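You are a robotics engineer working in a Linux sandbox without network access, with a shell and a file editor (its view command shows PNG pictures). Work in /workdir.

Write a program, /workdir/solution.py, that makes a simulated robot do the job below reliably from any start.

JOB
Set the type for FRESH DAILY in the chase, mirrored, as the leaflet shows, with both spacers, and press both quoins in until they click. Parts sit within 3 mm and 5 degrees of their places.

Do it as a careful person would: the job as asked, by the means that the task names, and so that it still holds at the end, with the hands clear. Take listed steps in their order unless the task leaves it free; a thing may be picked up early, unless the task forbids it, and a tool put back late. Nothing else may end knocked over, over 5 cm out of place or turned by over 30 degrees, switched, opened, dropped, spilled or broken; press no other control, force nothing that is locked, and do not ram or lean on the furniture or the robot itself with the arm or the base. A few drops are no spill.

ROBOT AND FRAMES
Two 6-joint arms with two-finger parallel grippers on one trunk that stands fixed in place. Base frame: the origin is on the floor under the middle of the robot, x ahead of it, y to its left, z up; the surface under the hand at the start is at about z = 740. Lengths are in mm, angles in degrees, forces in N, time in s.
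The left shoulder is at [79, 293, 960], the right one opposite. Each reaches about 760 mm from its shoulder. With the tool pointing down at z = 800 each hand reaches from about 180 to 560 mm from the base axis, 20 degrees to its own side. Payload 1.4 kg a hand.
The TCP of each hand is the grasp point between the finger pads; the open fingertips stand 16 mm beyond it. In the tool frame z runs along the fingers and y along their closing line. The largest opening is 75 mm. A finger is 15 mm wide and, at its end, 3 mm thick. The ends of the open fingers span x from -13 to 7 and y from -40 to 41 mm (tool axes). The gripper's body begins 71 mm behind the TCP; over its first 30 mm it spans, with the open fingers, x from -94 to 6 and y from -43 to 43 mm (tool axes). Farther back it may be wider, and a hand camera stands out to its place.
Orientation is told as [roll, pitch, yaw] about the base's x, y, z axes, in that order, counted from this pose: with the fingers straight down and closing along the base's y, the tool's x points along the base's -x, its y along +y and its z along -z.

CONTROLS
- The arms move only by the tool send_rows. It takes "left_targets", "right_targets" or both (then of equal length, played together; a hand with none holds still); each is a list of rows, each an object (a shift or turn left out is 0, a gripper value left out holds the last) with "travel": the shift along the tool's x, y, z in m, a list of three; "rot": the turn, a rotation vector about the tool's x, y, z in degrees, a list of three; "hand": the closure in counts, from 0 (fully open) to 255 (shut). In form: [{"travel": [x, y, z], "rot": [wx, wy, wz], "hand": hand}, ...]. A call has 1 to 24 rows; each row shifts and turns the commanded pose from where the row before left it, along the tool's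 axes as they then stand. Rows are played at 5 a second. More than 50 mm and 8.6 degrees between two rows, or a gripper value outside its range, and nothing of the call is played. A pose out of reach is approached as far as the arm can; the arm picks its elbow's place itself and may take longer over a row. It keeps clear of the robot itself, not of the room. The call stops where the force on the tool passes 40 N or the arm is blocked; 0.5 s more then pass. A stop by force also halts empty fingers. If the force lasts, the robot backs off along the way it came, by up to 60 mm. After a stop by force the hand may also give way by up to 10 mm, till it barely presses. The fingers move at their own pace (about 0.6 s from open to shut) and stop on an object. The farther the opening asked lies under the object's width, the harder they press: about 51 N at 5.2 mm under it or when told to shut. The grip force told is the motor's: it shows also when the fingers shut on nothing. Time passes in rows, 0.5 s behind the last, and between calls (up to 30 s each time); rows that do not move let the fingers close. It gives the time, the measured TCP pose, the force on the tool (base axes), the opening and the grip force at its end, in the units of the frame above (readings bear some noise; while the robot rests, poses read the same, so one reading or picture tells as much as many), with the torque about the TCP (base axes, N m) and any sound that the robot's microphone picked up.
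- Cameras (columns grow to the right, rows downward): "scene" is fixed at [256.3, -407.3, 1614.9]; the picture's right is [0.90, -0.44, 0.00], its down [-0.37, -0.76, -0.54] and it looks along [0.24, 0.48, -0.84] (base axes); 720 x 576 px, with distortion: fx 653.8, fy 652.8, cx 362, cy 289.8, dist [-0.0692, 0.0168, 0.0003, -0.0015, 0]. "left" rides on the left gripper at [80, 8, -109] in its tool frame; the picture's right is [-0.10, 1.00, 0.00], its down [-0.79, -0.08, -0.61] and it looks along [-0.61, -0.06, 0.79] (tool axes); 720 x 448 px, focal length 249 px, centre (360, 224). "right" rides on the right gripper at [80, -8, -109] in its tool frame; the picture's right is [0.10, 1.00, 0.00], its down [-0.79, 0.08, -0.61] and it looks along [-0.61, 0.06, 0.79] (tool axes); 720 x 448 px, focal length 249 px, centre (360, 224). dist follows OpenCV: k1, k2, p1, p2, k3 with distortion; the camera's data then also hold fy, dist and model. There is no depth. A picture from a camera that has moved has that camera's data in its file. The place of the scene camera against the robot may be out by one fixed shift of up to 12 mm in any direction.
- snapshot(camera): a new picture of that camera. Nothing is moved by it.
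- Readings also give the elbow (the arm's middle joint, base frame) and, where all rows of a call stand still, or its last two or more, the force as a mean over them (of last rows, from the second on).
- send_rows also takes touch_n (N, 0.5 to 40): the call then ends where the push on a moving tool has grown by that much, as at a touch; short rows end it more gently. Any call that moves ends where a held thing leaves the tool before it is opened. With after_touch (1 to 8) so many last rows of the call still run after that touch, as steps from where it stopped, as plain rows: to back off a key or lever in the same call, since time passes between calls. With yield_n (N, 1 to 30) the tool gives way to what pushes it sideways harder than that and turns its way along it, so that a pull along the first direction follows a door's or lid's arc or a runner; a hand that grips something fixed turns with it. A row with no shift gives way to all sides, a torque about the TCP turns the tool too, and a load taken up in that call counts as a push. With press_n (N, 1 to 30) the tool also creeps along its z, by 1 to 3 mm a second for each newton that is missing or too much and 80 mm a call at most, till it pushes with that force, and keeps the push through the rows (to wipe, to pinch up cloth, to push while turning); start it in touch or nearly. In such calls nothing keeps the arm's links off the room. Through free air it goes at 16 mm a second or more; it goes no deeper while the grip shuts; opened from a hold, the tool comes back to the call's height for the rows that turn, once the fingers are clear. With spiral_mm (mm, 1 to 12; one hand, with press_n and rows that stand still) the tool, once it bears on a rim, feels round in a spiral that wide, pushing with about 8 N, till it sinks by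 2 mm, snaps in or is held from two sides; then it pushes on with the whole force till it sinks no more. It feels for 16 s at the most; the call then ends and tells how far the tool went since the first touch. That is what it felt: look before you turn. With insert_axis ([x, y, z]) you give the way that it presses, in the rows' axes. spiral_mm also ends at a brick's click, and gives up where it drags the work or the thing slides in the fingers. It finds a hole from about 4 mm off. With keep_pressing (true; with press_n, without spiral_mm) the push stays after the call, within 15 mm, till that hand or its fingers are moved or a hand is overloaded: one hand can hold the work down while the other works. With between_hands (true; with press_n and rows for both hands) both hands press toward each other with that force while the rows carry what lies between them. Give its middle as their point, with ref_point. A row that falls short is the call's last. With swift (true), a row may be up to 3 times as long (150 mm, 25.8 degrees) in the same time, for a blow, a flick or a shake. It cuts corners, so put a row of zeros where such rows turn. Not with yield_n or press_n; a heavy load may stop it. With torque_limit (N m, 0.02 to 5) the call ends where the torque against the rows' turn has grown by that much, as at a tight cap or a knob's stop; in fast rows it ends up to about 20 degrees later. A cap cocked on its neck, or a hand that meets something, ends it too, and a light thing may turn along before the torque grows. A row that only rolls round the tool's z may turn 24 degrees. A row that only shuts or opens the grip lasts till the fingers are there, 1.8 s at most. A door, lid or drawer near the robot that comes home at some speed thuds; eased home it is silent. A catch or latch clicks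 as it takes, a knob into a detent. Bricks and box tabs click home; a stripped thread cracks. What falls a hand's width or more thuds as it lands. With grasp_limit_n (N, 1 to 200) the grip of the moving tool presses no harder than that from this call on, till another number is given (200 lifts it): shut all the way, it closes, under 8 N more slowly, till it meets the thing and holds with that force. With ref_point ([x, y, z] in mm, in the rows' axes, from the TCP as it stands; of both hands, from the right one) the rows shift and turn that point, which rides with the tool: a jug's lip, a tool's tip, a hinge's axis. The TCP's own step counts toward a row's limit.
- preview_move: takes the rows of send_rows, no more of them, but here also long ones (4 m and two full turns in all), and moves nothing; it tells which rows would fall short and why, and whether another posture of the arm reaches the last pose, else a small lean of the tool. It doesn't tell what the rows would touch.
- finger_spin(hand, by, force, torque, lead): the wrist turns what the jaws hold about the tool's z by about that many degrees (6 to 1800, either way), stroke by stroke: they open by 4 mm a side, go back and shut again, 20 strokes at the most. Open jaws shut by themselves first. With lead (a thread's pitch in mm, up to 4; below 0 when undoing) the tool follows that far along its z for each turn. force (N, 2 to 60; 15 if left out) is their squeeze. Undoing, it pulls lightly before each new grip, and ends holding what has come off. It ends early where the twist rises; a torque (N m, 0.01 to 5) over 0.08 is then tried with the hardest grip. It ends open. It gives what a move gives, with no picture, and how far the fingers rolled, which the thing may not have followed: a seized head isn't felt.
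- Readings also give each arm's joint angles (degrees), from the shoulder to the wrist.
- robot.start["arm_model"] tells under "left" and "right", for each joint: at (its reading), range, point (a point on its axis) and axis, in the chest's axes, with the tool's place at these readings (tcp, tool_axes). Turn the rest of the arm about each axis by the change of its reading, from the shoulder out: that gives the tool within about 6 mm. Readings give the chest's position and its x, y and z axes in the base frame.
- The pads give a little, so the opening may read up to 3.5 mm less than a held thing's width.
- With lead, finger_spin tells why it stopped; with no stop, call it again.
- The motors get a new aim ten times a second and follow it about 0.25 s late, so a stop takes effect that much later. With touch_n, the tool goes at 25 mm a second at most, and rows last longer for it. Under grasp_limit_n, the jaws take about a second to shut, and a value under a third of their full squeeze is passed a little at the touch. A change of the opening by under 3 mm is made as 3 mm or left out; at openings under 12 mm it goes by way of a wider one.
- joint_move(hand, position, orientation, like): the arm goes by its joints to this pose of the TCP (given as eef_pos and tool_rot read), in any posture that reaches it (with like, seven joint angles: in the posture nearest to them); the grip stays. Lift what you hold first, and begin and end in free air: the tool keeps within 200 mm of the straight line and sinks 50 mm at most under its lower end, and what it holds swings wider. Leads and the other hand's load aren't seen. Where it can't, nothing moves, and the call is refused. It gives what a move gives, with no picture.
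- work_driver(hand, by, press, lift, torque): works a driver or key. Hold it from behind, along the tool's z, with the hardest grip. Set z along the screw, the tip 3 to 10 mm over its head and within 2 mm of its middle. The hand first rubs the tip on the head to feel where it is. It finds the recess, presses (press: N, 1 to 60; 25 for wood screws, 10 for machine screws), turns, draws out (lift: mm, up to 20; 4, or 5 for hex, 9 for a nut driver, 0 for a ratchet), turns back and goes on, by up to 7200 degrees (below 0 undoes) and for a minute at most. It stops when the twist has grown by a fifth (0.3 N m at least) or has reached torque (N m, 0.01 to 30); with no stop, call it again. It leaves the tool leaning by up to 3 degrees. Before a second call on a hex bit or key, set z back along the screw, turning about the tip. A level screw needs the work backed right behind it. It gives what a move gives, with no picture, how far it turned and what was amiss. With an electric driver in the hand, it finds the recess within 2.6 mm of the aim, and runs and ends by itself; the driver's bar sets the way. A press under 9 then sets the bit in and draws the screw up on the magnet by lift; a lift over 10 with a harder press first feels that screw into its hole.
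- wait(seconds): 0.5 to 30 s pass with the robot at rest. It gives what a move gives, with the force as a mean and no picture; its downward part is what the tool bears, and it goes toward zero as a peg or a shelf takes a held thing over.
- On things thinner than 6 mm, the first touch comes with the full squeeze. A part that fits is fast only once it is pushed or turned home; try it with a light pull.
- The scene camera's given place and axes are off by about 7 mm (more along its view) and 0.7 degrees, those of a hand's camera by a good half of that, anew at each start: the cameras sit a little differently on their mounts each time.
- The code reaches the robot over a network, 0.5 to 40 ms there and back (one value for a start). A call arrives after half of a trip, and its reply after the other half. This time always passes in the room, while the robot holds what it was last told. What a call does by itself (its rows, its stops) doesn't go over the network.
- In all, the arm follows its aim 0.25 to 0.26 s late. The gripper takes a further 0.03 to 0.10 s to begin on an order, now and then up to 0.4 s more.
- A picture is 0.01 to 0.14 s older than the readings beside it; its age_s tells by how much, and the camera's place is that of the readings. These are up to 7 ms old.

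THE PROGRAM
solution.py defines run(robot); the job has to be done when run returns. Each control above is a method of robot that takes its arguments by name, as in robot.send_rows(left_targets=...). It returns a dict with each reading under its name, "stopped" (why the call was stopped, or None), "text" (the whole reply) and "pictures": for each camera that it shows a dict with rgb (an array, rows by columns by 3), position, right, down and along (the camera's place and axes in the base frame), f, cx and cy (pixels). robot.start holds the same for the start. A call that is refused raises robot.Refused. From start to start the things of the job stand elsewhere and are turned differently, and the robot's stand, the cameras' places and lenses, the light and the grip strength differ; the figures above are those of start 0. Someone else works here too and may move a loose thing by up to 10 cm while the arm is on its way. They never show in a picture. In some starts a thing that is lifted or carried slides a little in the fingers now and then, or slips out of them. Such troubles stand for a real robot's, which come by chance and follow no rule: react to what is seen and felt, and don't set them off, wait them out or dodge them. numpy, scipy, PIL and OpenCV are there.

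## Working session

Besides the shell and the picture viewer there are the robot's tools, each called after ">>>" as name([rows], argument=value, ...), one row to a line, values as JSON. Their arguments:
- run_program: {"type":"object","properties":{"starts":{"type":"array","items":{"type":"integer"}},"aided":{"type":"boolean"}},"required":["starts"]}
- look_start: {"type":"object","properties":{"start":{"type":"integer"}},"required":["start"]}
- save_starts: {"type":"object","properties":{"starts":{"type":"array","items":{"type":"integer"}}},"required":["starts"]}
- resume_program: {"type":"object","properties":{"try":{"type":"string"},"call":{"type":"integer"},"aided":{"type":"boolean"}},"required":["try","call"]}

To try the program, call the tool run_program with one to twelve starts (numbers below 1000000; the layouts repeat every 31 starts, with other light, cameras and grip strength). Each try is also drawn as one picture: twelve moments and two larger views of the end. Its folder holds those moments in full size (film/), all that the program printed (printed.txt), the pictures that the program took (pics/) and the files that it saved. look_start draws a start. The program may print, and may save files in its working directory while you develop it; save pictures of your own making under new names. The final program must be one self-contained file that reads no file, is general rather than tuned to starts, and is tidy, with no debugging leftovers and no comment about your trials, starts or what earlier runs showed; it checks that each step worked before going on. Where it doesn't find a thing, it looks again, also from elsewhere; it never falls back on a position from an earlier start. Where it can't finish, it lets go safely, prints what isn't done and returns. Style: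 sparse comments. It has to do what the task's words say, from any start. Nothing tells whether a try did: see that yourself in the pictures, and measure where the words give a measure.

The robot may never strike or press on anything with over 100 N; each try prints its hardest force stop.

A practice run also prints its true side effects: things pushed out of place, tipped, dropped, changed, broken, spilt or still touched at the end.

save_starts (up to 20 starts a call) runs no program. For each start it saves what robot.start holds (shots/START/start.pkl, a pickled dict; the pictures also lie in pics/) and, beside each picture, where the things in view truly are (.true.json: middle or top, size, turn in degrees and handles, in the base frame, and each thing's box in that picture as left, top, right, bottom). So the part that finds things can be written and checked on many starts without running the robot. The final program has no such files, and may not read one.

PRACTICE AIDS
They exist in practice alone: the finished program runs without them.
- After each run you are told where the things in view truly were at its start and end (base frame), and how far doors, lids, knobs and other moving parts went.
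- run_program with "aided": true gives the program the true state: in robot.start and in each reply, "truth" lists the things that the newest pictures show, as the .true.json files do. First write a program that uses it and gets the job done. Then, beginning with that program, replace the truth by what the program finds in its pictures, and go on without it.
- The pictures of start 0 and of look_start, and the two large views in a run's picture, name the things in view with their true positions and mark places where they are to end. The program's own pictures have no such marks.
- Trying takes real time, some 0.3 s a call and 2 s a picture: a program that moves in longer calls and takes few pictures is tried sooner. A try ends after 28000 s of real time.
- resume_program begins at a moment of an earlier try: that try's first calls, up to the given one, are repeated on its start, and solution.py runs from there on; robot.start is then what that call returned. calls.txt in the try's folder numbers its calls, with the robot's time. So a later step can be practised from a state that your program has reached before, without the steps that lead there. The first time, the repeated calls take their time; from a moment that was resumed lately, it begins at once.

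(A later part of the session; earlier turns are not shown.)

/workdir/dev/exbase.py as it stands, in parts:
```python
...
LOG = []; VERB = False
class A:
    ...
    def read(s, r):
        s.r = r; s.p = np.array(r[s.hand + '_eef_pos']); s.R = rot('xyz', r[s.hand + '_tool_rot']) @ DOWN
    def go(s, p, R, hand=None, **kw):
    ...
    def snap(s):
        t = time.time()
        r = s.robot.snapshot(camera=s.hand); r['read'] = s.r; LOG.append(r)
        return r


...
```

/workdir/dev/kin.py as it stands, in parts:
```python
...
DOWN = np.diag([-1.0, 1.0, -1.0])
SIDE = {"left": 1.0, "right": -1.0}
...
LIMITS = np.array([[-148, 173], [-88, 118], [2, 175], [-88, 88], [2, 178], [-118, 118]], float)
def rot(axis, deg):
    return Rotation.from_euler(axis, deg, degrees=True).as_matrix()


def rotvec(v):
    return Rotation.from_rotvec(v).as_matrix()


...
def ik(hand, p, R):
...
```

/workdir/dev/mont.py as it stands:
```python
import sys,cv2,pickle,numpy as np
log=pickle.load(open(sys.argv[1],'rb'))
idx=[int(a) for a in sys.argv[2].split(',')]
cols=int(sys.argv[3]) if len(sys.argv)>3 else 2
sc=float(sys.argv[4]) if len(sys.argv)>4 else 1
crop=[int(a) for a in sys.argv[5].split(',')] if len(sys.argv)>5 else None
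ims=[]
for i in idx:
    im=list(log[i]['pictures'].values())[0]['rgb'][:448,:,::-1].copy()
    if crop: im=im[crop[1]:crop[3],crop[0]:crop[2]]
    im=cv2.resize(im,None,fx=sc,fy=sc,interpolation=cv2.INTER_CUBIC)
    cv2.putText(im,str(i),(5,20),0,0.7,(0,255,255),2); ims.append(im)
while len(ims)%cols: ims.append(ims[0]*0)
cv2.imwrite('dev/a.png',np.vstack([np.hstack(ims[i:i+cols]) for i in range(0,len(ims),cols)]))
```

View /workdir/dev/a.png

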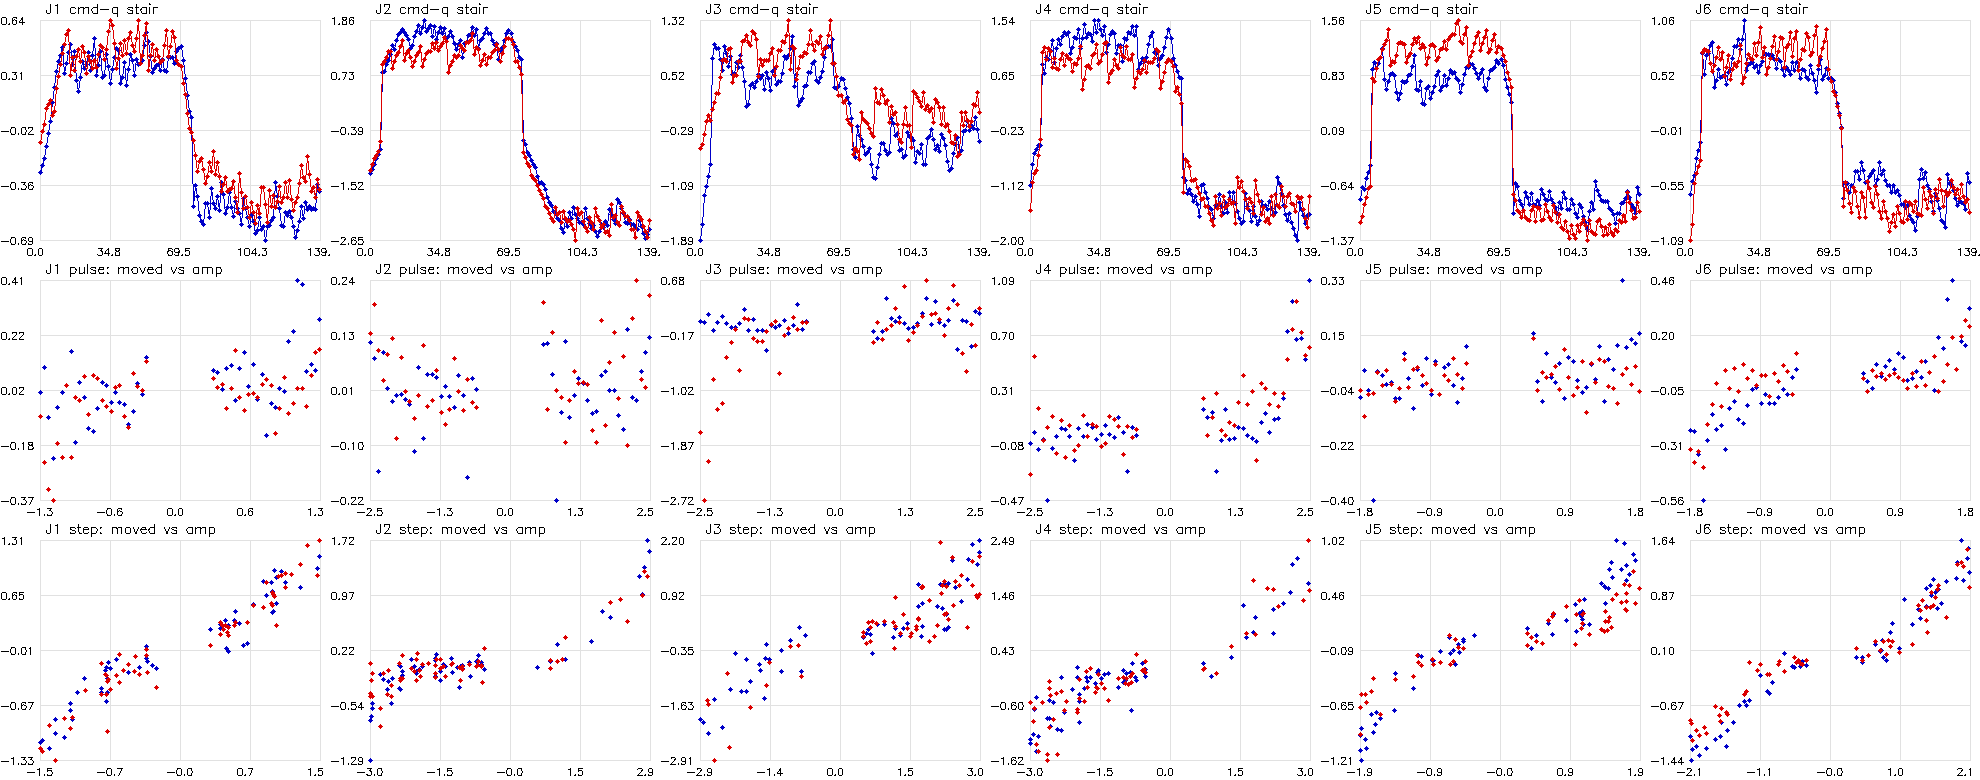

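```bash
cd /workdir; cat > dev/t.py <<'E'
import pickle,numpy as np
np.set_printoptions(suppress=True,precision=2,linewidth=200)
o=pickle.load(open(f'runs/007_start3/log.pkl','rb'))
for i in list(range(30,48))+list(range(100,112))+list(range(146,154)):
    x=o[i];print(x[0],x[1][0],x[3],x[2]-x[3],x[4],x[5])
E
python3 dev/t.py
```

```text
up [ 26.09  42.52  70.27  43.74 103.46  23.11] [ 25.7  40.8  69.7  42.4 102.8  22.4] [0.03 0.03 0.04 0.01 0.04 0.09] [533.6 -94.6 897.7] [-0.8, -1.0, 2.4]
up [ 26.19  42.62  70.37  43.84 103.56  23.21] [ 25.7  40.8  70.   42.4 102.8  22.5] [ 0.04  0.08 -0.1   0.13  0.02  0.07] [532.4 -94.9 896.2] [0.5, -0.8, 2.6]
up [ 26.29  42.72  70.47  43.94 103.66  23.31] [ 26.   41.2  70.1  42.6 103.2  22.6] [ 0.    0.   -0.14  0.15  0.    0.07] [530.5 -94.4 892.9] [-2.3, -2.5, 1.5]
up [ 26.39  42.82  70.57  44.04 103.76  23.41] [ 26.1  41.1  70.1  42.6 103.3  22.8] [-0.01 -0.    0.16 -0.1   0.02  0.02] [530.1 -94.  892.5] [0.2, -1.4, 3.1]
up [ 26.49  42.92  70.67  44.14 103.86  23.51] [ 26.1  41.5  70.1  42.8 103.2  22.9] [-0.04 -0.05  0.01  0.    0.01 -0.  ] [529.2 -94.3 889.9] [-2.8, -1.0, 1.8]
up [ 26.59  43.02  70.77  44.24 103.96  23.61] [ 26.3  41.4  70.2  42.8 103.3  23.1] [-0.06  0.01  0.1  -0.1  -0.01 -0.04] [528.3 -93.1 889.4] [0.4, 0.2, 3.5]
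up [ 26.69  43.12  70.87  44.34 104.06  23.71] [ 26.4  41.5  70.4  43.1 103.6  23.1] [ 0.04 -0.08  0.18 -0.14 -0.05 -0.01] [525.7 -93.2 887.5] [-2.4, -2.3, 0.4]
up [ 26.79  43.22  70.97  44.44 104.16  23.81] [ 26.4  41.7  70.4  43.2 103.6  23.1] [ 0.05 -0.06 -0.   -0.04 -0.03  0.05] [525.5 -93.2 886.4] [-1.8, -1.6, 2.7]
up [ 26.89  43.32  71.07  44.54 104.26  23.91] [ 26.5  41.7  70.4  43.2 103.6  23.2] [-0.02 -0.07  0.06 -0.09 -0.02 -0.02] [525.3 -93.  886.2] [-0.1, -1.1, 2.6]
up [ 26.99  43.42  71.17  44.64 104.36  24.01] [ 26.5  42.   70.8  43.6 103.6  23.3] [ 0.03  0.01 -0.02  0.02 -0.06 -0.02] [521.4 -94.3 880.7] [-1.4, -0.4, 2.1]
up [ 27.09  43.52  71.27  44.74 104.46  24.11] [ 26.6  42.   70.8  43.6 103.6  23.4] [ 0.04 -0.    0.04 -0.   -0.01 -0.01] [520.9 -93.5 880.5] [-1.5, -1.9, 1.9]
up [ 27.19  43.62  71.37  44.84 104.56  24.21] [ 27.   42.   70.9  43.6 103.9  23.5] [-0.06  0.    0.04 -0.06  0.04 -0.01] [520.  -92.1 880.1] [-1.2, -0.1, 2.1]
up [ 27.29  43.72  71.47  44.94 104.66  24.31] [ 27.   42.2  70.9  43.6 104.   23.6] [ 0.    0.    0.04 -0.01 -0.02  0.  ] [519.4 -91.8 878.4] [0.8, -1.6, 1.9]
up [ 27.39  43.82  71.57  45.04 104.76  24.41] [ 27.   42.4  70.9  43.6 104.   23.7] [ 0.01  0.04 -0.12  0.12 -0.06  0.04] [519.2 -91.6 877.1] [-1.1, -1.6, 2.4]
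up [ 27.49  43.92  71.67  45.14 104.86  24.51] [ 27.2  42.7  71.   44.  104.1  23.9] [ 0.05 -0.03 -0.08  0.14  0.07  0.03] [516.2 -91.4 874.1] [-1.2, -2.1, 2.4]
up [ 27.59  44.02  71.77  45.24 104.96  24.61] [ 27.2  42.7  71.   44.  104.1  23.9] [ 0.05 -0.05 -0.03  0.1   0.07  0.03] [516.1 -91.4 874. ] [-1.7, -0.7, 2.1]
up [ 27.69  44.12  71.87  45.34 105.06  24.71] [ 27.2  42.7  71.   44.1 104.1  24. ] [ 0.06 -0.02 -0.04  0.1   0.07  0.06] [515.7 -91.4 873.7] [-1.3, -0.6, 1.2]
up [ 27.79  44.22  71.97  45.44 105.16  24.81] [ 27.4  43.1  71.   44.5 104.3  24.2] [ 0.    0.02 -0.11  0.08  0.01  0.03] [513.7 -91.4 870.1] [-1.3, -1.9, 1.7]
down [ 25.69  42.12  69.87  43.34 103.06  22.71] [ 26.2  44.3  70.4  44.6 103.9  23.3] [ 0.03 -0.1   0.06 -0.03  0.03 -0.03] [ 517.8 -100.3  863.2] [4.2, 2.2, -2.8]
down [ 25.59  42.02  69.77  43.24 102.96  22.61] [ 26.2  44.3  70.3  44.7 103.9  23.3] [-0.01 -0.07  0.04 -0.05  0.02 -0.06] [ 518.1 -100.5  863.5] [0.4, 0.6, -4.1]
down [ 25.49  41.92  69.67  43.14 102.86  22.51] [ 25.9  43.9  70.3  44.4 103.6  23.1] [ 0.03  0.01  0.05 -0.03 -0.01 -0.03] [ 520.1 -101.1  866.3] [3.6, 3.8, -2.7]
down [ 25.39  41.82  69.57  43.04 102.76  22.41] [ 25.9  43.9  70.2  44.4 103.6  23. ] [-0.01  0.04  0.03  0.06 -0.02  0.04] [ 520.4 -101.3  866.6] [-0.2, 1.0, -3.0]
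down [ 25.29  41.72  69.47  42.94 102.66  22.31] [ 25.8  43.9  69.8  44.4 103.6  22.9] [ 0.04  0.02 -0.01  0.08  0.02  0.02] [ 522.5 -101.   869. ] [1.2, 1.7, -3.3]
down [ 25.19  41.62  69.37  42.84 102.56  22.21] [ 25.8  43.9  69.8  44.4 103.6  22.9] [ 0.    0.01 -0.05  0.08 -0.08 -0.03] [ 522.7 -101.   869.3] [1.6, 0.9, -2.8]
down [ 25.09  41.52  69.27  42.74 102.46  22.11] [ 25.6  43.7  69.8  44.4 103.3  22.8] [ 0.03  0.1  -0.13  0.07 -0.01  0.05] [ 523.6 -101.5  870.6] [0.7, 2.0, -3.0]
down [ 24.99  41.42  69.17  42.64 102.36  22.01] [ 25.6  43.8  69.6  44.4 103.3  22.8] [-0.03 -0.06  0.01 -0.06 -0.05 -0.05] [ 524.6 -101.6  871.5] [0.0, 1.1, -4.0]
down [ 24.89  41.32  69.07  42.54 102.26  21.91] [ 25.5  43.4  69.6  44.  103.3  22.7] [ 0.05 -0.09  0.23 -0.22 -0.03 -0.02] [ 526.4 -101.1  874.5] [3.2, 2.6, -2.7]
down [ 24.79  41.22  68.97  42.44 102.16  21.81] [ 25.4  43.4  69.5  44.  103.3  22.6] [ 0.02  0.02  0.07 -0.09 -0.07 -0.04] [ 527.3 -101.8  874.8] [0.5, 0.8, -3.7]
down [ 24.69  41.12  68.87  42.34 102.06  21.71] [ 25.3  43.4  69.5  43.9 103.   22.6] [-0.05  0.03 -0.   -0.04 -0.04 -0.04] [ 528.1 -102.3  875.1] [1.2, 1.1, -3.3]
down [ 24.59  41.02  68.77  42.24 101.96  21.61] [ 25.2  43.4  69.3  43.9 102.9  22.5] [ 0.02  0.03 -0.03  0.05 -0.01  0.  ] [ 528.8 -102.1  876.2] [0.3, 0.0, -2.8]
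pulse [ 23.    41.56  67.37  42.05 100.68  19.98] [ 22.5  40.7  66.4  41.2 100.   19.3] [-0.02 -0.03  0.    0.02 -0.04  0.04] [ 559.7 -108.8  919.4] [-1.4, -1.2, -0.8]
pulse [ 23.02  41.75  67.48  42.3  100.72  20.09] [ 22.6  40.6  66.5  41.2 100.   19.4] [-0.02  0.02  0.   -0.02  0.02  0.02] [ 559.2 -108.1  919.3] [0.9, 0.2, -0.2]
pulse [ 23.16  41.78  67.66  42.34 100.83  20.23] [ 22.7  40.6  66.5  41.2 100.   19.5] [ 0.04  0.02  0.01 -0.05 -0.05 -0.04] [ 558.7 -106.5  919.3] [3.4, 0.8, 0.4]
pulse [ 23.36  41.86  67.75  42.39 100.82  20.33] [ 22.8  40.7  66.4  41.2 100.   19.6] [-0.03 -0.05  0.05 -0.    0.02 -0.02] [ 558.7 -106.3  919.3] [-3.0, -0.7, -0.9]
pulse [ 23.43  41.97  67.77  42.52 100.94  20.5 ] [ 22.9  40.7  66.4  41.2 100.   19.6] [-0.02 -0.02  0.01  0.03  0.08  0.08] [ 558.4 -105.4  919.3] [-4.5, -2.3, -1.8]
pulse [ 23.58  42.08  67.81  42.63 101.06  20.66] [ 22.8  40.7  66.4  41.2 100.   19.6] [ 0.07 -0.03  0.03  0.03  0.07  0.07] [ 558.4 -105.5  919.3] [-2.0, -1.2, -1.6]
pulse [ 23.61  42.15  67.91  42.71 101.11  20.7 ] [ 23.   40.6  66.6  41.2 100.1  19.7] [-0.05  0.03 -0.01 -0.01 -0.07 -0.03] [ 557.6 -104.9  918.7] [0.6, -0.1, -0.3]
pulse [ 23.73  42.19  68.15  42.75 101.12  20.76] [ 22.8  40.6  67.   41.2 100.1  19.7] [ 0.01 -0.   -0.01 -0.06 -0.1   0.  ] [ 556.7 -106.6  916.7] [1.5, 0.4, 0.7]
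```

```bash
cd /workdir; cat > dev/ba.py <<'E'
import sys; sys.path.insert(0,'dev')
from kin import *
import pickle,cv2
from scipy.optimize import least_squares
np.set_printoptions(suppress=True,precision=2,linewidth=200)
def proj(R,p,P,f=248.8):
    X=(P-p)@R; return X[...,:2]/np.maximum(X[...,2:],1)*f+[359.5,223.5]
def sample(img,uv):
    s=uv.shape[:-1];u=uv.reshape(s[0],-1,2).astype(np.float32)
    return cv2.remap(img,u[...,0],u[...,1],cv2.INTER_CUBIC,borderMode=cv2.BORDER_REPLICATE).reshape(s+(-1,))
names='a b ai bi H zf nw nd s0 s1 sd'.split()
def chase(d):
    a,b,ai,bi,H,zf,nw,nd,s0,s1,sd=d
    outer=[(a,b),(-a,b),(-a,-b),(a,-b)]
    half=[(nw,bi+nd),(nw,bi),(ai,bi),(ai,s0),(ai+sd,s0),(ai+sd,s1),(ai,s1),(ai,-bi)]
    inner=half+[(-x,y) for x,y in half[::-1]]
    E=[]
    for poly,z in((outer,H),(inner,H),(inner,zf)):
        for i in range(len(poly)): E.append((poly[i]+(z,),poly[(i+1)%len(poly)]+(z,)))
    B=[((-a,-b),(a,-bi)),((-a,bi+nd),(a,b))]
    for s in(1,-1):
        for x0,y0,y1 in((nw,bi,b),(ai,s0,b),(ai+sd,-b,b),(ai,-b,s1)): B.append(((min(s*x0,s*a),y0),(max(s*x0,s*a),y1)))
    return np.array(E),np.array([(l+(0,),h+(H,)) for l,h in B])
def hidden(P,eye,B):
    D=eye-P
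    t0=(B[None,:,0]+.05-P[:,None])/D[:,None];t1=(B[None,:,1]-.05-P[:,None])/D[:,None]
    n=np.minimum(t0,t1).max(-1);f=np.maximum(t0,t1).min(-1)
    return ((n<f)&(f>0)).any(1)
def grip(w):
    m=np.zeros((448,720),np.uint8);k=(75-w)/75
    cv2.fillPoly(m,[np.int32([(300+66*k,190),(160+130*k,330),(200,448),(520,448),(560-120*k,330),(435-66*k,200),(428-66*k,330),(297+66*k,320)])],1)
    return cv2.dilate(m,np.ones((15,15)))
def measure(img,R,p,P,T,r):
    uv=proj(R,p,P);t=proj(R,p,P+T*.1)-uv;t/=np.linalg.norm(t,axis=1,keepdims=True);n=t[:,::-1]*[1,-1]
    s=np.arange(-r-1,r+1.01,.5)
    pr=sample(img,uv[:,None,None]+n[:,None,None]*s[None,:,None,None]+t[:,None,None]*np.array([-1.5,0,1.5])[None,None,:,None]).mean(2)
    g=np.linalg.norm(pr[:,2:]-pr[:,:-2],axis=-1);s=s[1:-1]
    pk=(g[:,1:-1]>=g[:,2:])&(g[:,1:-1]>g[:,:-2])
    k=np.argmax(pk*g[:,1:-1]*np.exp(-(s[1:-1]/r)**2),1)+1;i=np.arange(len(k))
    a,b,c=g[i,k-1],g[i,k],g[i,k+1]
    off=s[k]+.25*(a-c)/np.minimum(a-2*b+c,-1e-6)
    return uv+n*off[:,None],n,pk[i,k-1]*np.clip((b-4)/8,0,1)
if __name__=='__main__':
  log=pickle.load(open('runs/005_start28/log.pkl','rb'))
  d=np.array([65,99.5,49,83.5,12,1,10,6.5,-48,-64,6.]);O=np.array([445,-78,740.])
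  E0,_=chase(d);ei=[];et=[]
  for k,(a,b) in enumerate(E0):
    L=np.linalg.norm(b-a);n=max(1,int((L-3)/2.5))
    for t in (np.linspace(2.5/L,1-2.5/L,n) if n>1 else [.5]): ei.append(k);et.append(t)
  ei=np.array(ei);et=np.array(et)[:,None]
  pts=lambda E:E[ei,0]*(1-et)+E[ei,1]*et
  T=E0[ei,1]-E0[ei,0];T/=np.linalg.norm(T,axis=1,keepdims=True)
  V=[]
  for i in [1,2,4,5,6,7,8,9,10,11,12,13]:
    c=log[i]['pictures']['right'];R=np.array([c['right'],c['down'],c['along']]).T
    V.append(dict(i=i,img=c['rgb'].astype(np.float32),R0=R,p0=np.array(c['position'])-O,x=np.r_[np.radians([-1.1,-1.1,-.7]),0,2,-2],m=grip(log[i]['read']['right_grip_width'])))
  pose=lambda v,x:(rotvec(x[:3])@v['R0'],v['p0']+x[3:])
  def meas(v,r,sel=True):
    E,B=chase(d);P=pts(E);R,p=pose(v,v['x']);uv=proj(R,p,P)
    ok=sel&~hidden(P,p,B)&(uv>4).all(1)&(uv<[715,443]).all(1)
    ok[ok]=v['m'][uv[ok,1].astype(int),uv[ok,0].astype(int)]==0
    Q=P.copy();Q[:,2]=np.where(P[:,2]>6,0,d[4]);t=proj(R,p,P+T)-uv;t/=np.linalg.norm(t,axis=1,keepdims=True)
    w=np.abs(((proj(R,p,Q)-uv)*t[:,::-1]*[1,-1]).sum(1))
    side=~hidden((P*9+Q)/10,p,B)
    ok&=~(side&((w<4)|(P[:,2]>6)&(r>3)))
    v['ok']=ok;v['uv'],v['n'],v['w']=measure(v['img'],R,p,P[ok],T[ok],r);v['crease']=(side&(P[:,2]>6))[ok]
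  res=lambda v,x,P,f=248.8:((proj(*pose(v,x),P[v['ok']],f)-v['uv'])*v['n']).sum(1)*v['w']
  for v in V:
    for r in (16,12,8,5,3):
        meas(v,r);P=pts(chase(d)[0])
        v['x']=least_squares(lambda x:np.r_[res(v,x,P),x[:3]*40,x[3:]*.2],v['x'],loss='cauchy',f_scale=r/4).x
  f=248.8
  for it in range(3):
    for v in V: meas(v,2.5)
    def F(x):
        P=pts(chase(x[:11])[0])
        return np.concatenate([res(v,x[12+6*k:18+6*k],P,x[11]) for k,v in enumerate(V)]+[[(x[1]-99.5)*3,(x[5]-1)*3]])
    r=least_squares(F,np.concatenate([d,[f]]+[v['x'] for v in V]),loss='cauchy',f_scale=.4,x_scale='jac',max_nfev=15);d=r.x[:11];f=r.x[11]
    for k,v in enumerate(V): v['x']=r.x[12+6*k:18+6*k]
    print(dict(zip(names,d.round(2).tolist())),f,np.median(abs(r.fun[r.fun!=0])))
  for v in V:
    e=res(v,v['x'],pts(chase(d)[0]),f);rd=log[v['i']]['read']
    R,p=pose(v,v['x']);tcp=np.array(rd['right_eef_pos'])-O
    print(v['i'],len(e),np.median(abs(e[v['w']>.5])).round(2),'rot',np.degrees(v['x'][:3]),'cam',v['x'][3:],'tcp',rotvec(v['x'][:3])@(tcp-v['p0'])+p-tcp,rd['right_joint angles'])
  pickle.dump([(v['i'],*pose(v,v['x'])) for v in V],open('dev/poses5.pkl','wb'))
E
python3 dev/ba.py
```

```text
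{'a': 65.11, 'b': 99.8, 'ai': 48.59, 'bi': 83.33, 'H': 11.59, 'zf': 1.15, 'nw': 9.99, 'nd': 6.8, 's0': -47.73, 's1': -64.13, 'sd': 5.91} 248.92327077594516 0.1690061613494525
{'a': 64.82, 'b': 99.5, 'ai': 48.36, 'bi': 83.07, 'H': -7.75, 'zf': -18.16, 'nw': 9.94, 'nd': 6.75, 's0': -47.58, 's1': -63.9, 'sd': 5.87} 248.62237273805925 0.16373002107409654
{'a': 64.82, 'b': 99.5, 'ai': 48.31, 'bi': 82.97, 'H': -7.75, 'zf': -18.2, 'nw': 10.08, 'nd': 6.75, 's0': -48.04, 's1': -63.92, 'sd': 5.85} 249.00734168536832 0.06948159173352107
1 130 0.05 rot [-0.6  -1.14 -0.62] cam [  0.54  -0.09 -23.6 ] tcp [  2.78  -2.09 -22.08] [26.1, 59.7, 0.0, 48.5, 72.7, 89.2, 27.0]
2 124 0.06 rot [-0.34 -1.32 -0.39] cam [  0.98  -1.07 -23.37] tcp [  3.56  -2.26 -21.58] [25.8, 65.9, 0.0, 43.1, 72.3, 89.2, 26.3]
4 98 0.08 rot [ 3.49 -1.86 -2.6 ] cam [  1.66 -14.8  -27.89] tcp [  8.86  -8.02 -23.1 ] [31.8, 52.0, 0.0, 74.3, 56.6, 89.2, -55.1]
5 89 0.21 rot [6.35 0.45 1.68] cam [ 10.98 -44.92  -5.8 ] tcp [  7.55 -34.02   4.26] [39.4, 58.6, 0.0, 56.4, 61.7, 89.2, -52.1]
6 68 0.29 rot [ 0.53 -1.17  1.74] cam [ 4.82 -9.4  -2.32] tcp [ 4.37 -8.61 -1.65] [42.7, 71.4, 0.0, 31.4, 73.9, 89.2, -48.3]
7 107 0.12 rot [-0.04 -0.83 -0.71] cam [  5.48   2.78 -23.57] tcp [  7.58   3.55 -24.59] [42.6, 48.9, 0.0, 79.5, 54.9, 89.4, -95.1]
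8 103 0.05 rot [-0.4  -1.43 -0.05] cam [  2.4   -2.46 -24.2 ] tcp [  5.08  -3.27 -22.89] [30.2, 55.7, 0.0, 61.7, 60.7, 89.5, -2.5]
9 86 0.06 rot [-0.39 -0.49  0.08] cam [ -2.44   3.   -24.75] tcp [ -1.4    2.3  -24.05] [24.5, 46.0, 0.0, 84.7, 52.0, 89.5, 101.8]
10 85 0.05 rot [-0.63 -0.51 -0.85] cam [  0.52  -0.49 -24.27] tcp [  0.31  -1.92 -23.26] [12.5, 40.2, 0.0, 95.0, 47.2, 89.7, 93.7]
11 121 0.07 rot [-0.06 -0.81 -1.23] cam [ -0.74  -2.84 -25.78] tcp [  0.    -5.6  -24.01] [33.5, 32.4, 0.0, 109.4, 11.4, 107.5, 31.3]
12 124 0.06 rot [-0.14 -1.01 -1.01] cam [  0.15  -3.22 -25.48] tcp [  1.07  -5.58 -23.24] [33.5, 32.3, 0.0, 109.4, 10.6, 107.8, 29.8]
13 124 0.07 rot [-0.1  -1.02 -1.02] cam [  0.28  -3.24 -25.66] tcp [  1.2   -5.58 -23.4 ] [33.6, 32.3, 0.0, 109.5, 10.5, 107.9, 29.8]
```

```bash
cd /workdir; cat > dev/ba2.py <<'E'
from ba import *
log=pickle.load(open('runs/005_start28/log.pkl','rb'))
O=np.array([445,-78,740.])
truth={}
for l in log:
    for t in l['truth']:
        if 'size' in t and 'leaf' not in t['name']: truth[(t['name'],t['centre'][0])]=t
TH=list(truth.values())
d=np.r_[65,99.5,48.5,83.2,11.5,1,10,6.7,-47.8,-64,6., 26,248.8, np.zeros(3*len(TH))]
def model(d):
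    E,B=chase(d[:11]);E=list(E);N=[None]*len(E);ob=[]
    for k,t in enumerate(TH):
        sx,sy,h=t['size']
        if 'letter' in t['name']: h=d[11]
        yaw=t['yaw']+d[15+3*k]
        if 'quoin' in t['name']: sx,sy,h=24,38,18
        c,s=np.cos(np.radians(yaw)),np.sin(np.radians(yaw));R=np.array([[c,-s,0],[s,c,0],[0,0,1]]);p=np.r_[np.array(t['centre'][:2])+d[13+3*k:15+3*k]-O[:2],0]
        C=np.array([(sx/2,sy/2,h),(-sx/2,sy/2,h),(-sx/2,-sy/2,h),(sx/2,-sy/2,h)])@R.T+p
        ob.append((R,p,np.array([[(-sx/2,-sy/2,0),(sx/2,sy/2,h)]])))
        if 'quoin' in t['name']: continue
        for i in range(4): E.append((C[i],C[(i+1)%4]));E.append((C[i],C[i]*[1,1,0]))
    return np.array(E),B,ob
E0,_,_=model(d);ei=[];et=[]
for k,(a,b) in enumerate(E0):
    L=np.linalg.norm(b-a);n=max(1,int((L-3)/2.5))
    for t in (np.linspace(2.5/L,1-2.5/L,n) if n>1 else [.5]): ei.append(k);et.append(t)
ei=np.array(ei);et=np.array(et)[:,None]
pts=lambda E:E[ei,0]*(1-et)+E[ei,1]*et
T=E0[ei,1]-E0[ei,0];T/=np.linalg.norm(T,axis=1,keepdims=True)
V=[]
for i in [0,1,2,3,4,5,6,7,8,9,10,11,13,16,17,18,19]:
    c=log[i]['pictures']['right'];R=np.array([c['right'],c['down'],c['along']]).T
    V.append(dict(i=i,img=c['rgb'].astype(np.float32),R0=R,p0=np.array(c['position'])-O,x=np.r_[np.radians([-.4,-1.,-.6]),1,-1,-5],m=grip(log[i]['read']['right_grip_width'])))
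pose=lambda v,x:(rotvec(x[:3])@v['R0'],v['p0']+x[3:])
def meas(v,r):
    E,B,ob=model(d);P=pts(E);R,p=pose(v,v['x']);uv=proj(R,p,P)
    ok=~hidden(P,p,B)&(uv>4).all(1)&(uv<[715,443]).all(1)
    for Ro,po,Bo in ob: ok&=~hidden((P-po)@Ro,(p-po)@Ro,Bo)
    ok[ok]=v['m'][uv[ok,1].astype(int),uv[ok,0].astype(int)]==0
    Q=P.copy();Q[:,2]=np.where(P[:,2]>6,0,d[4]);t=proj(R,p,P+T)-uv;t/=np.linalg.norm(t,axis=1,keepdims=True)
    w=np.abs(((proj(R,p,Q)-uv)*t[:,::-1]*[1,-1]).sum(1))
    side=~hidden((P*9+Q)/10,p,B)&(ei<36)
    ok&=~(side&((w<4)|(P[:,2]>6)&(r>3)))
    v['ok']=ok;v['uv'],v['n'],v['w']=measure(v['img'],R,p,P[ok],T[ok],r)
res=lambda v,x,P,f=248.8:((proj(*pose(v,x),P[v['ok']],f)-v['uv'])*v['n']).sum(1)*v['w']
for v in V:
    for r in (16,12,8,5,3):
        meas(v,r);P=pts(model(d)[0])
        v['x']=least_squares(lambda x:np.r_[res(v,x,P),x[:3]*40,x[3:]*.2],v['x'],loss='cauchy',f_scale=r/4).x
nd=len(d)
def F(x):
    P=pts(model(x[:nd])[0])
    return np.concatenate([res(v,x[nd+6*k:nd+6+6*k],P,x[12]) for k,v in enumerate(V)])
for it in range(8):
    for v in V: meas(v,2.5)
    x=np.concatenate([d]+[v['x'] for v in V]);e=F(x);J=np.array([(F(x+1e-5*u)-e)/1e-5 for u in np.eye(len(x))]).T
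    pr=np.zeros(len(x));pr[13:nd]=3
    dx=x*0
    for k in range(5):
        w=1/(1+((e+J@dx)/.35)**2);dx=-np.linalg.solve(J.T@(J*w[:,None])+np.diag(pr**2+1e-6),J.T@(w*e)+pr**2*x)
    x+=dx;d=x[:nd]
    for k,v in enumerate(V): v['x']=x[nd+6*k:nd+6+6*k]
    off=d[13:].reshape(-1,3)[:,:2].mean(0);O[:2]-=off;d[13::3]-=off[0];d[14::3]-=off[1]
print(dict(zip(names+['sh','f'],d.round(2).tolist())),np.median(abs(e[e!=0])),O)
print(d[13:].reshape(-1,3).T)
P=pts(model(d)[0]);ims=[]
for v in V:
    e=res(v,v['x'],P,d[12]);rd=log[v['i']]['read']
    R,p=pose(v,v['x']);tcp=np.array(rd['right_eef_pos'])-[445,-78,740]
    print(v['i'],len(e),np.median(abs(e[v['w']>.5])).round(2),'rot',np.degrees(v['x'][:3]),'cam',v['x'][3:],'tcp',rotvec(v['x'][:3])@(tcp-v['p0'])+p-tcp)
    im=cv2.resize(v['img'][:300,:,::-1].astype(np.uint8),None,fx=2.5,fy=2.5,interpolation=cv2.INTER_CUBIC)
    for u in proj(R,p,P[v['ok']],d[12]): cv2.circle(im,tuple(int(round(a)) for a in ((u+.5)*2.5-.5)),1,(0,255,0),-1)
    ims.append(im)
cv2.imwrite('dev/a.png',np.vstack([ims[4],ims[14]]))
E
cd /workdir && PYTHONPATH=dev python3 dev/ba2.py
```

```text
Traceback (most recent call last):
  File "/workdir/dev/ba2.py", line 1, in <module>
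    from ba import *
  File "/workdir/dev/ba.py", line 3, in <module>
    import pickle,cv2
ModuleNotFoundError: No module named 'cv2'
```

View /workdir/dev/a.png

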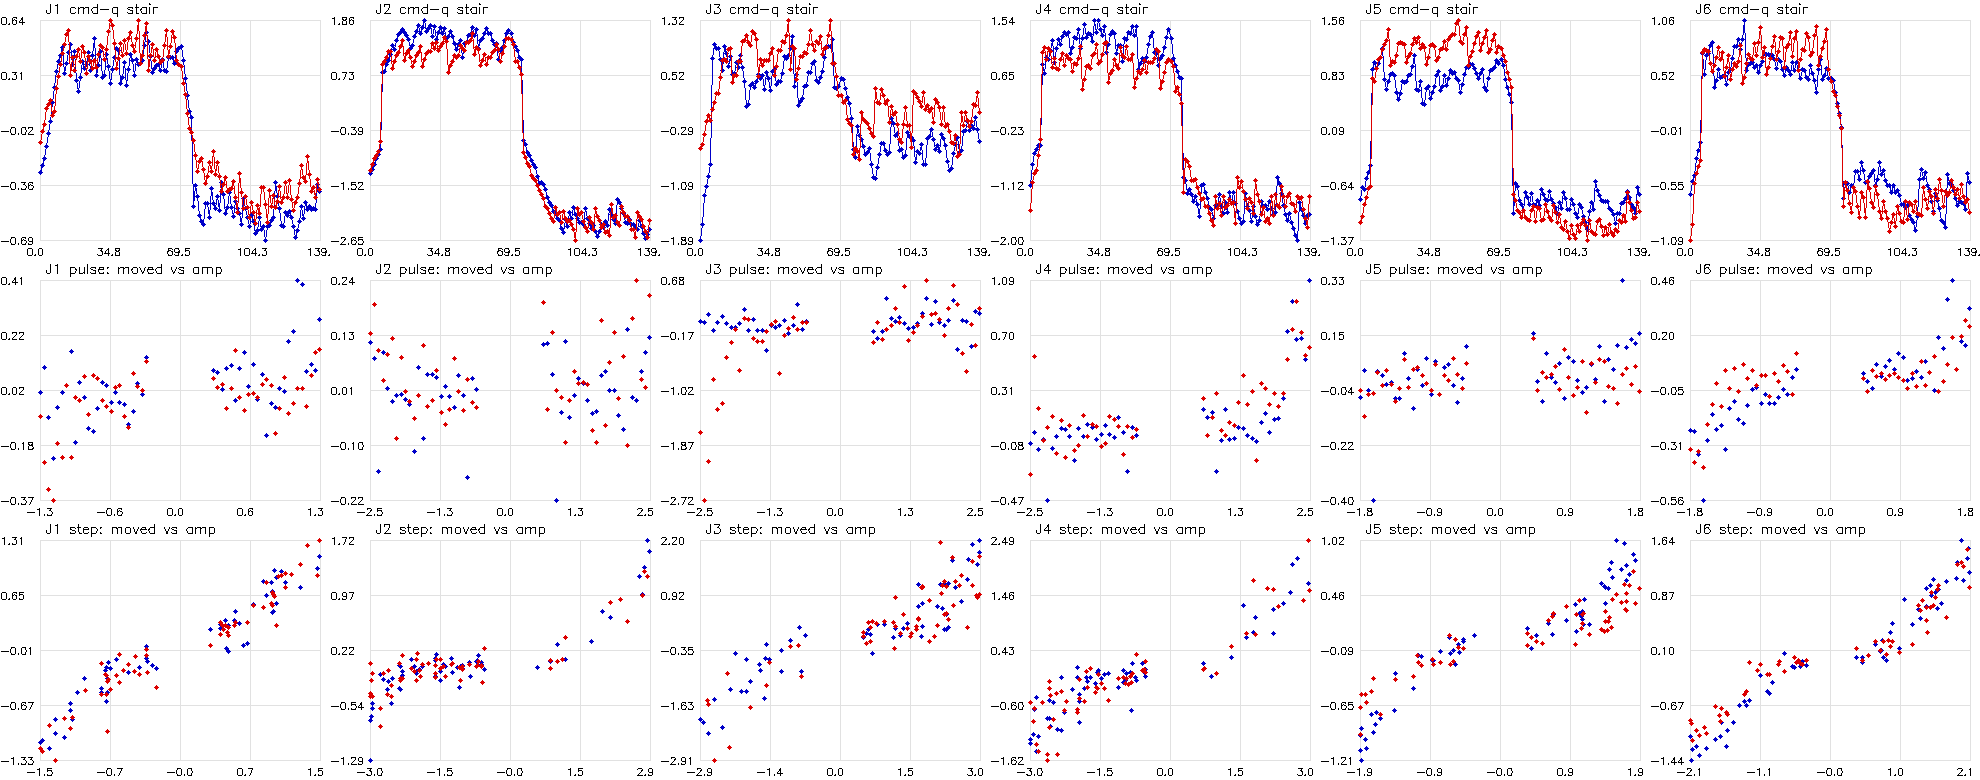

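```bash
cd /workdir && python3 dev/ba2.py
```

```text
{'a': 63.57, 'b': 97.41, 'ai': 47.39, 'bi': 81.24, 'H': 17.05, 'zf': 6.96, 'nw': 9.78, 'nd': 6.61, 's0': -46.68, 's1': -62.48, 'sd': 5.72, 'sh': 26.04, 'f': 249.17} 0.23316132682194818 [443.21 -77.68 740.  ]
[[ 0.28 -0.44 -0.1   0.36 -0.21 -0.    0.03  0.   -0.11  1.01 -0.11 -0.34 -0.21 -0.21 -0.07  0.11]
 [-0.48 -0.05 -0.49  0.15  0.02 -0.09  0.29  0.14  0.11  0.22  0.46  0.1   0.02  0.02 -0.47  0.05]
 [-0.08 -0.06  0.06  0.11  0.    0.23 -0.01  0.01 -0.04  0.19  0.31 -0.06  0.    0.    0.02  0.05]]
0 820 0.25 rot [-1.08 -1.55 -0.49] cam [ 0.03  1.78 -1.55] tcp [ 3.04 -0.96  0.46]
1 571 0.2 rot [-0.93 -1.19 -0.43] cam [ 1.5   1.38 -2.39] tcp [ 3.81 -0.99 -0.83]
2 628 0.24 rot [-0.75 -1.44 -0.24] cam [ 1.48  0.61 -1.72] tcp [ 4.27 -1.16  0.19]
3 658 0.32 rot [ 0.69 -0.87 -0.08] cam [  0.07 -10.29  -5.94] tcp [ 1.79 -9.03 -4.75]
4 465 0.28 rot [-0.08 -1.46 -1.79] cam [ 3.37 -3.31 -2.62] tcp [ 8.6  -3.27 -2.89]
5 536 0.42 rot [-1.51 -0.86  0.68] cam [12.06 10.24  0.42] tcp [12.66  7.38 -1.85]
6 607 0.46 rot [-0.98 -2.74 -0.82] cam [3.44 3.12 4.2 ] tcp [9.68 1.33 2.65]
7 735 0.28 rot [ 0.12 -0.92 -0.86] cam [ 4.13  2.18 -1.71] tcp [ 6.53  3.42 -2.72]
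8 497 0.24 rot [-0.17 -1.59  0.21] cam [ 3.64 -1.98 -3.27] tcp [ 6.36 -2.05 -1.57]
9 562 0.28 rot [-0.19 -0.33  0.17] cam [-1.61  0.81 -2.04] tcp [-0.75  0.51 -1.66]
10 484 0.31 rot [-0.97 -0.72 -1.05] cam [ 0.68  0.72 -3.02] tcp [ 0.58 -1.4  -1.48]
11 756 0.16 rot [-0.   -0.92 -1.2 ] cam [ 1.67 -2.71 -2.91] tcp [ 2.51 -5.36 -0.88]
13 781 0.17 rot [-0.06 -1.13 -0.95] cam [ 2.57 -3.12 -2.77] tcp [ 3.57 -5.27 -0.26]
16 471 0.2 rot [-0.43 -0.92  0.27] cam [-4.58 -0.74 -0.94] tcp [-2.46 -1.51 -0.18]
17 668 0.18 rot [-0.61 -1.78 -1.48] cam [ 0.05 -2.28 -4.05] tcp [ 2.3  -5.36 -1.27]
18 666 0.21 rot [-0.27 -1.89 -1.36] cam [ 0.9  -2.88 -3.62] tcp [ 5.38 -5.11 -1.4 ]
19 419 0.33 rot [-0.87 -1.97 -1.14] cam [0.92 0.23 0.38] tcp [ 6.27 -1.4  -0.91]
```

```bash
cd /workdir; cat > dev/ex3.py <<'E'
def feasible(h, p, R, m=15):
    q, mg = ik(h, np.array(p, float), R)
    return mg > m and (q > LIMITS[:, 0] + 5).all() and (q < LIMITS[:, 1] - 5).all()

def jm(a, p, R):
    t = time.time()
    r = a.robot.joint_move(hand=a.hand, position=list(map(float, p)), orientation=list(Rotation.from_matrix(R @ DOWN).as_euler('xyz', degrees=True)))
    a.cp, a.cR = np.array(p, float), R; a.read(r)
    print('jm', r['stopped'], r['clock'], round(time.time() - t, 2), ik(a.hand, a.cp, R)[0] - a.q(), r['text'][:80].replace('\n', '|'))

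def run(robot):
    L, R = A(robot, 'left'), A(robot, 'right')
    truth = robot.start['truth']
    L.go([250, 450, 950], DOWN)
    c = robot.start['pictures']['scene']; al = np.array(c['along']); P = c['position'] + 230 * al
    for ax in (0, 1):
        best = None
        for sg in (1, -1):
            for a in range(0, 360, 10):
                z = np.cos(np.radians(a)) * c['right'] + np.sin(np.radians(a)) * c['down']
                M = np.array([sg * al, np.cross(z, sg * al), z]).T if ax == 0 else np.array([np.cross(sg * al, z), sg * al, z]).T
                M = Rotation.from_matrix(M).as_matrix(); p = P + 25 * z
                if feasible('right', p, M):
                    cost = abs(ik('right', p, M)[0] - [0, 0, 70, 0, 90, 0]).sum()
                    if best is None or cost < best[0]: best = (cost, p, M)
        print(best)
        try:
            jm(R, best[1], best[2])
        except robot.Refused as e:
            print(e); continue
        for h in (0, 170, 255):
            R.go(best[1], best[2], hand=h); R.go(best[1], best[2], hand=h)
            r = robot.snapshot(camera='scene'); r['read'] = R.r; LOG.append(r); print(h, R.r['right_grip_width'])
    jm(R, [300, -420, 950], DOWN)
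    jm(R, [300, -420, 950], DOWN)
    jm(R, [302, -420, 950], DOWN)
    R.go([300, -420, 950], DOWN, hand=0)
    for a in (R, L):
        for t in truth:
            c = np.array(t['centre'])
            if not ('letter' in t['name'] or 'quoin' in t['name']) or (c[1] > 0) != (a is L): continue
            az = np.degrees(np.arctan2(c[1] - 300 * SIDE[a.hand], c[0] - 60))
            for dy in (-50, 0, 50):
                for tilt in (0, 10, 20, 30):
                    M = rot('z', az) @ rot('y', -tilt) @ rot('z', dy) @ DOWN
                    p = np.r_[c[:2], 768] + M @ [-35, 0, -40]; p[2] = 805
                    if feasible(a.hand, p, M):
                        a.go(p + [0, 0, 25], M); a.go(p, M); a.snap()['thing'] = t; break
        a.go([300, 420 * SIDE[a.hand], 950], DOWN)
        for h in (0, 85, 170, 255):
            a.go(a.cp, DOWN, hand=h); a.go(a.cp, DOWN, hand=h); a.snap()
    pickle.dump(LOG, open('log.pkl', 'wb'))
E
cat dev/kin.py dev/exbase.py dev/ex3.py > solution.py
```

```text
(no output)
```

>>> run_program(starts=[0], aided=true)

```text
start 0: the program ran to its end; ended at 151 s after 159 calls; force stops 0; side effects: none; picture: runs/008_start0/film.png
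truly, at the start (base frame, mm): letter f block middle [613.0, -208.0, 754.0], turned 80.0 degrees; letter r block middle [339.0, 213.0, 754.0], turned -100.0 degrees; letter e block middle [622.0, -49.0, 754.0], turned 31.0 degrees; letter s block middle [632.0, 64.0, 754.0], turned 12.0 degrees; letter h block middle [553.0, 279.0, 754.0], turned 42.0 degrees; letter d block middle [382.0, 155.0, 754.0], turned -64.0 degrees; letter a block middle [453.0, 155.0, 754.0], turned 8.0 degrees; letter i block middle [350.0, -134.0, 754.0], turned 93.0 degrees; letter l block middle [606.0, 129.0, 754.0], turned -124.0 degrees; letter y block middle [341.0, 334.0, 754.0], turned 171.0 degrees; long spacer middle [450.0, -179.0, 746.0], turned -41.0 degrees; short spacer middle [497.0, 215.0, 746.0], turned -176.0 degrees; spring quoin middle [478.0, 86.0, 749.0], turned -72.0 degrees; spring quoin middle [367.0, -82.0, 749.0], turned 69.0 degrees; letter t block middle [420.0, 207.0, 754.0], turned -96.0 degrees; letter p block middle [345.0, -198.0, 754.0], turned -90.0 degrees
truly, at the end (base frame, mm): letter f block middle [613.0, -208.0, 754.0], turned 80.0 degrees; letter r block middle [339.0, 213.0, 754.0], turned -100.0 degrees; letter e block middle [622.0, -49.0, 754.0], turned 31.0 degrees; letter s block middle [632.0, 64.0, 754.0], turned 12.0 degrees; letter h block middle [553.0, 279.0, 754.0], turned 42.0 degrees; letter d block middle [382.0, 155.0, 754.0], turned -64.0 degrees; letter a block middle [453.0, 155.0, 754.0], turned 8.0 degrees; letter i block middle [350.0, -134.0, 754.0], turned 93.0 degrees; letter l block middle [606.0, 129.0, 754.0], turned -124.0 degrees; letter y block middle [341.0, 334.0, 754.0], turned 171.0 degrees; long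 spacer middle [450.0, -179.0, 746.0], turned -41.0 degrees; short spacer middle [497.0, 215.0, 746.0], turned -176.0 degrees; spring quoin middle [478.0, 86.0, 749.0], turned -72.0 degrees; spring quoin middle [367.0, -82.0, 749.0], turned 69.0 degrees; letter p block middle [345.0, -198.0, 754.0], turned -90.0 degrees; letter t block middle [420.0, 207.0, 754.0], turned -96.0 degrees
(np.float64(105.62988968994765), array([ 335.2, -300. , 1425.7]), array([[ 0.2,  0. ,  1. ],
       [ 0.5,  0.9, -0.2],
       [-0.8,  0.5,  0.2]]))
jm None 3.6 0.78 [-0.4  2.4  1.5  0.2  0.6 -1.6] clock: 3.6|left_eef_pos: [244.6, 450.9, 953.4]|left_tool_rot: [0.7, 1.0, 0.6]|le
0 75.1
170 25.2
255 0.0
(np.float64(146.07678226112705), array([ 334.1, -292.4, 1429.8]), array([[ 0.3,  0.2,  0.9],
       [-0.9,  0.5,  0.1],
       [-0.4, -0.8,  0.3]]))
jm None 10.1 0.83 [-0.  -0.4  0.6 -2.2 -1.8 -4.5] clock: 10.1|left_eef_pos: [245.0, 451.3, 953.4]|left_tool_rot: [0.7, 0.9, 0.7]|l
0 74.7
170 24.8
255 0.0
jm None 17.0 0.79 [ 0.1 -0.7 -0.6  3.4 -1.2  2.9] clock: 17.0|left_eef_pos: [245.4, 451.6, 953.4]|left_tool_rot: [0.7, 0.9, 0.7]|l
jm None 17.7 0.45 [ 0.2 -0.6 -0.7  1.2 -1.1  1. ] clock: 17.7|left_eef_pos: [245.4, 451.7, 953.4]|left_tool_rot: [0.7, 0.9, 0.7]|l
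jm None 18.5 0.46 [ 0.3 -0.3 -1.1  1.2 -1.2  1. ] clock: 18.5|left_eef_pos: [245.4, 451.7, 953.4]|left_tool_rot: [0.7, 0.9, 0.7]|l
```

```bash
cd /workdir; sed -i "s/\['rgb'\]\[:448,:,::-1\]/['rgb'][:(576 if crop else 448),:,::-1]/" dev/mont.py; python3 dev/mont.py runs/008_start0/log.pkl 1,2,3,5 2 2 160,90,560,490
```

```text
(no output)
```

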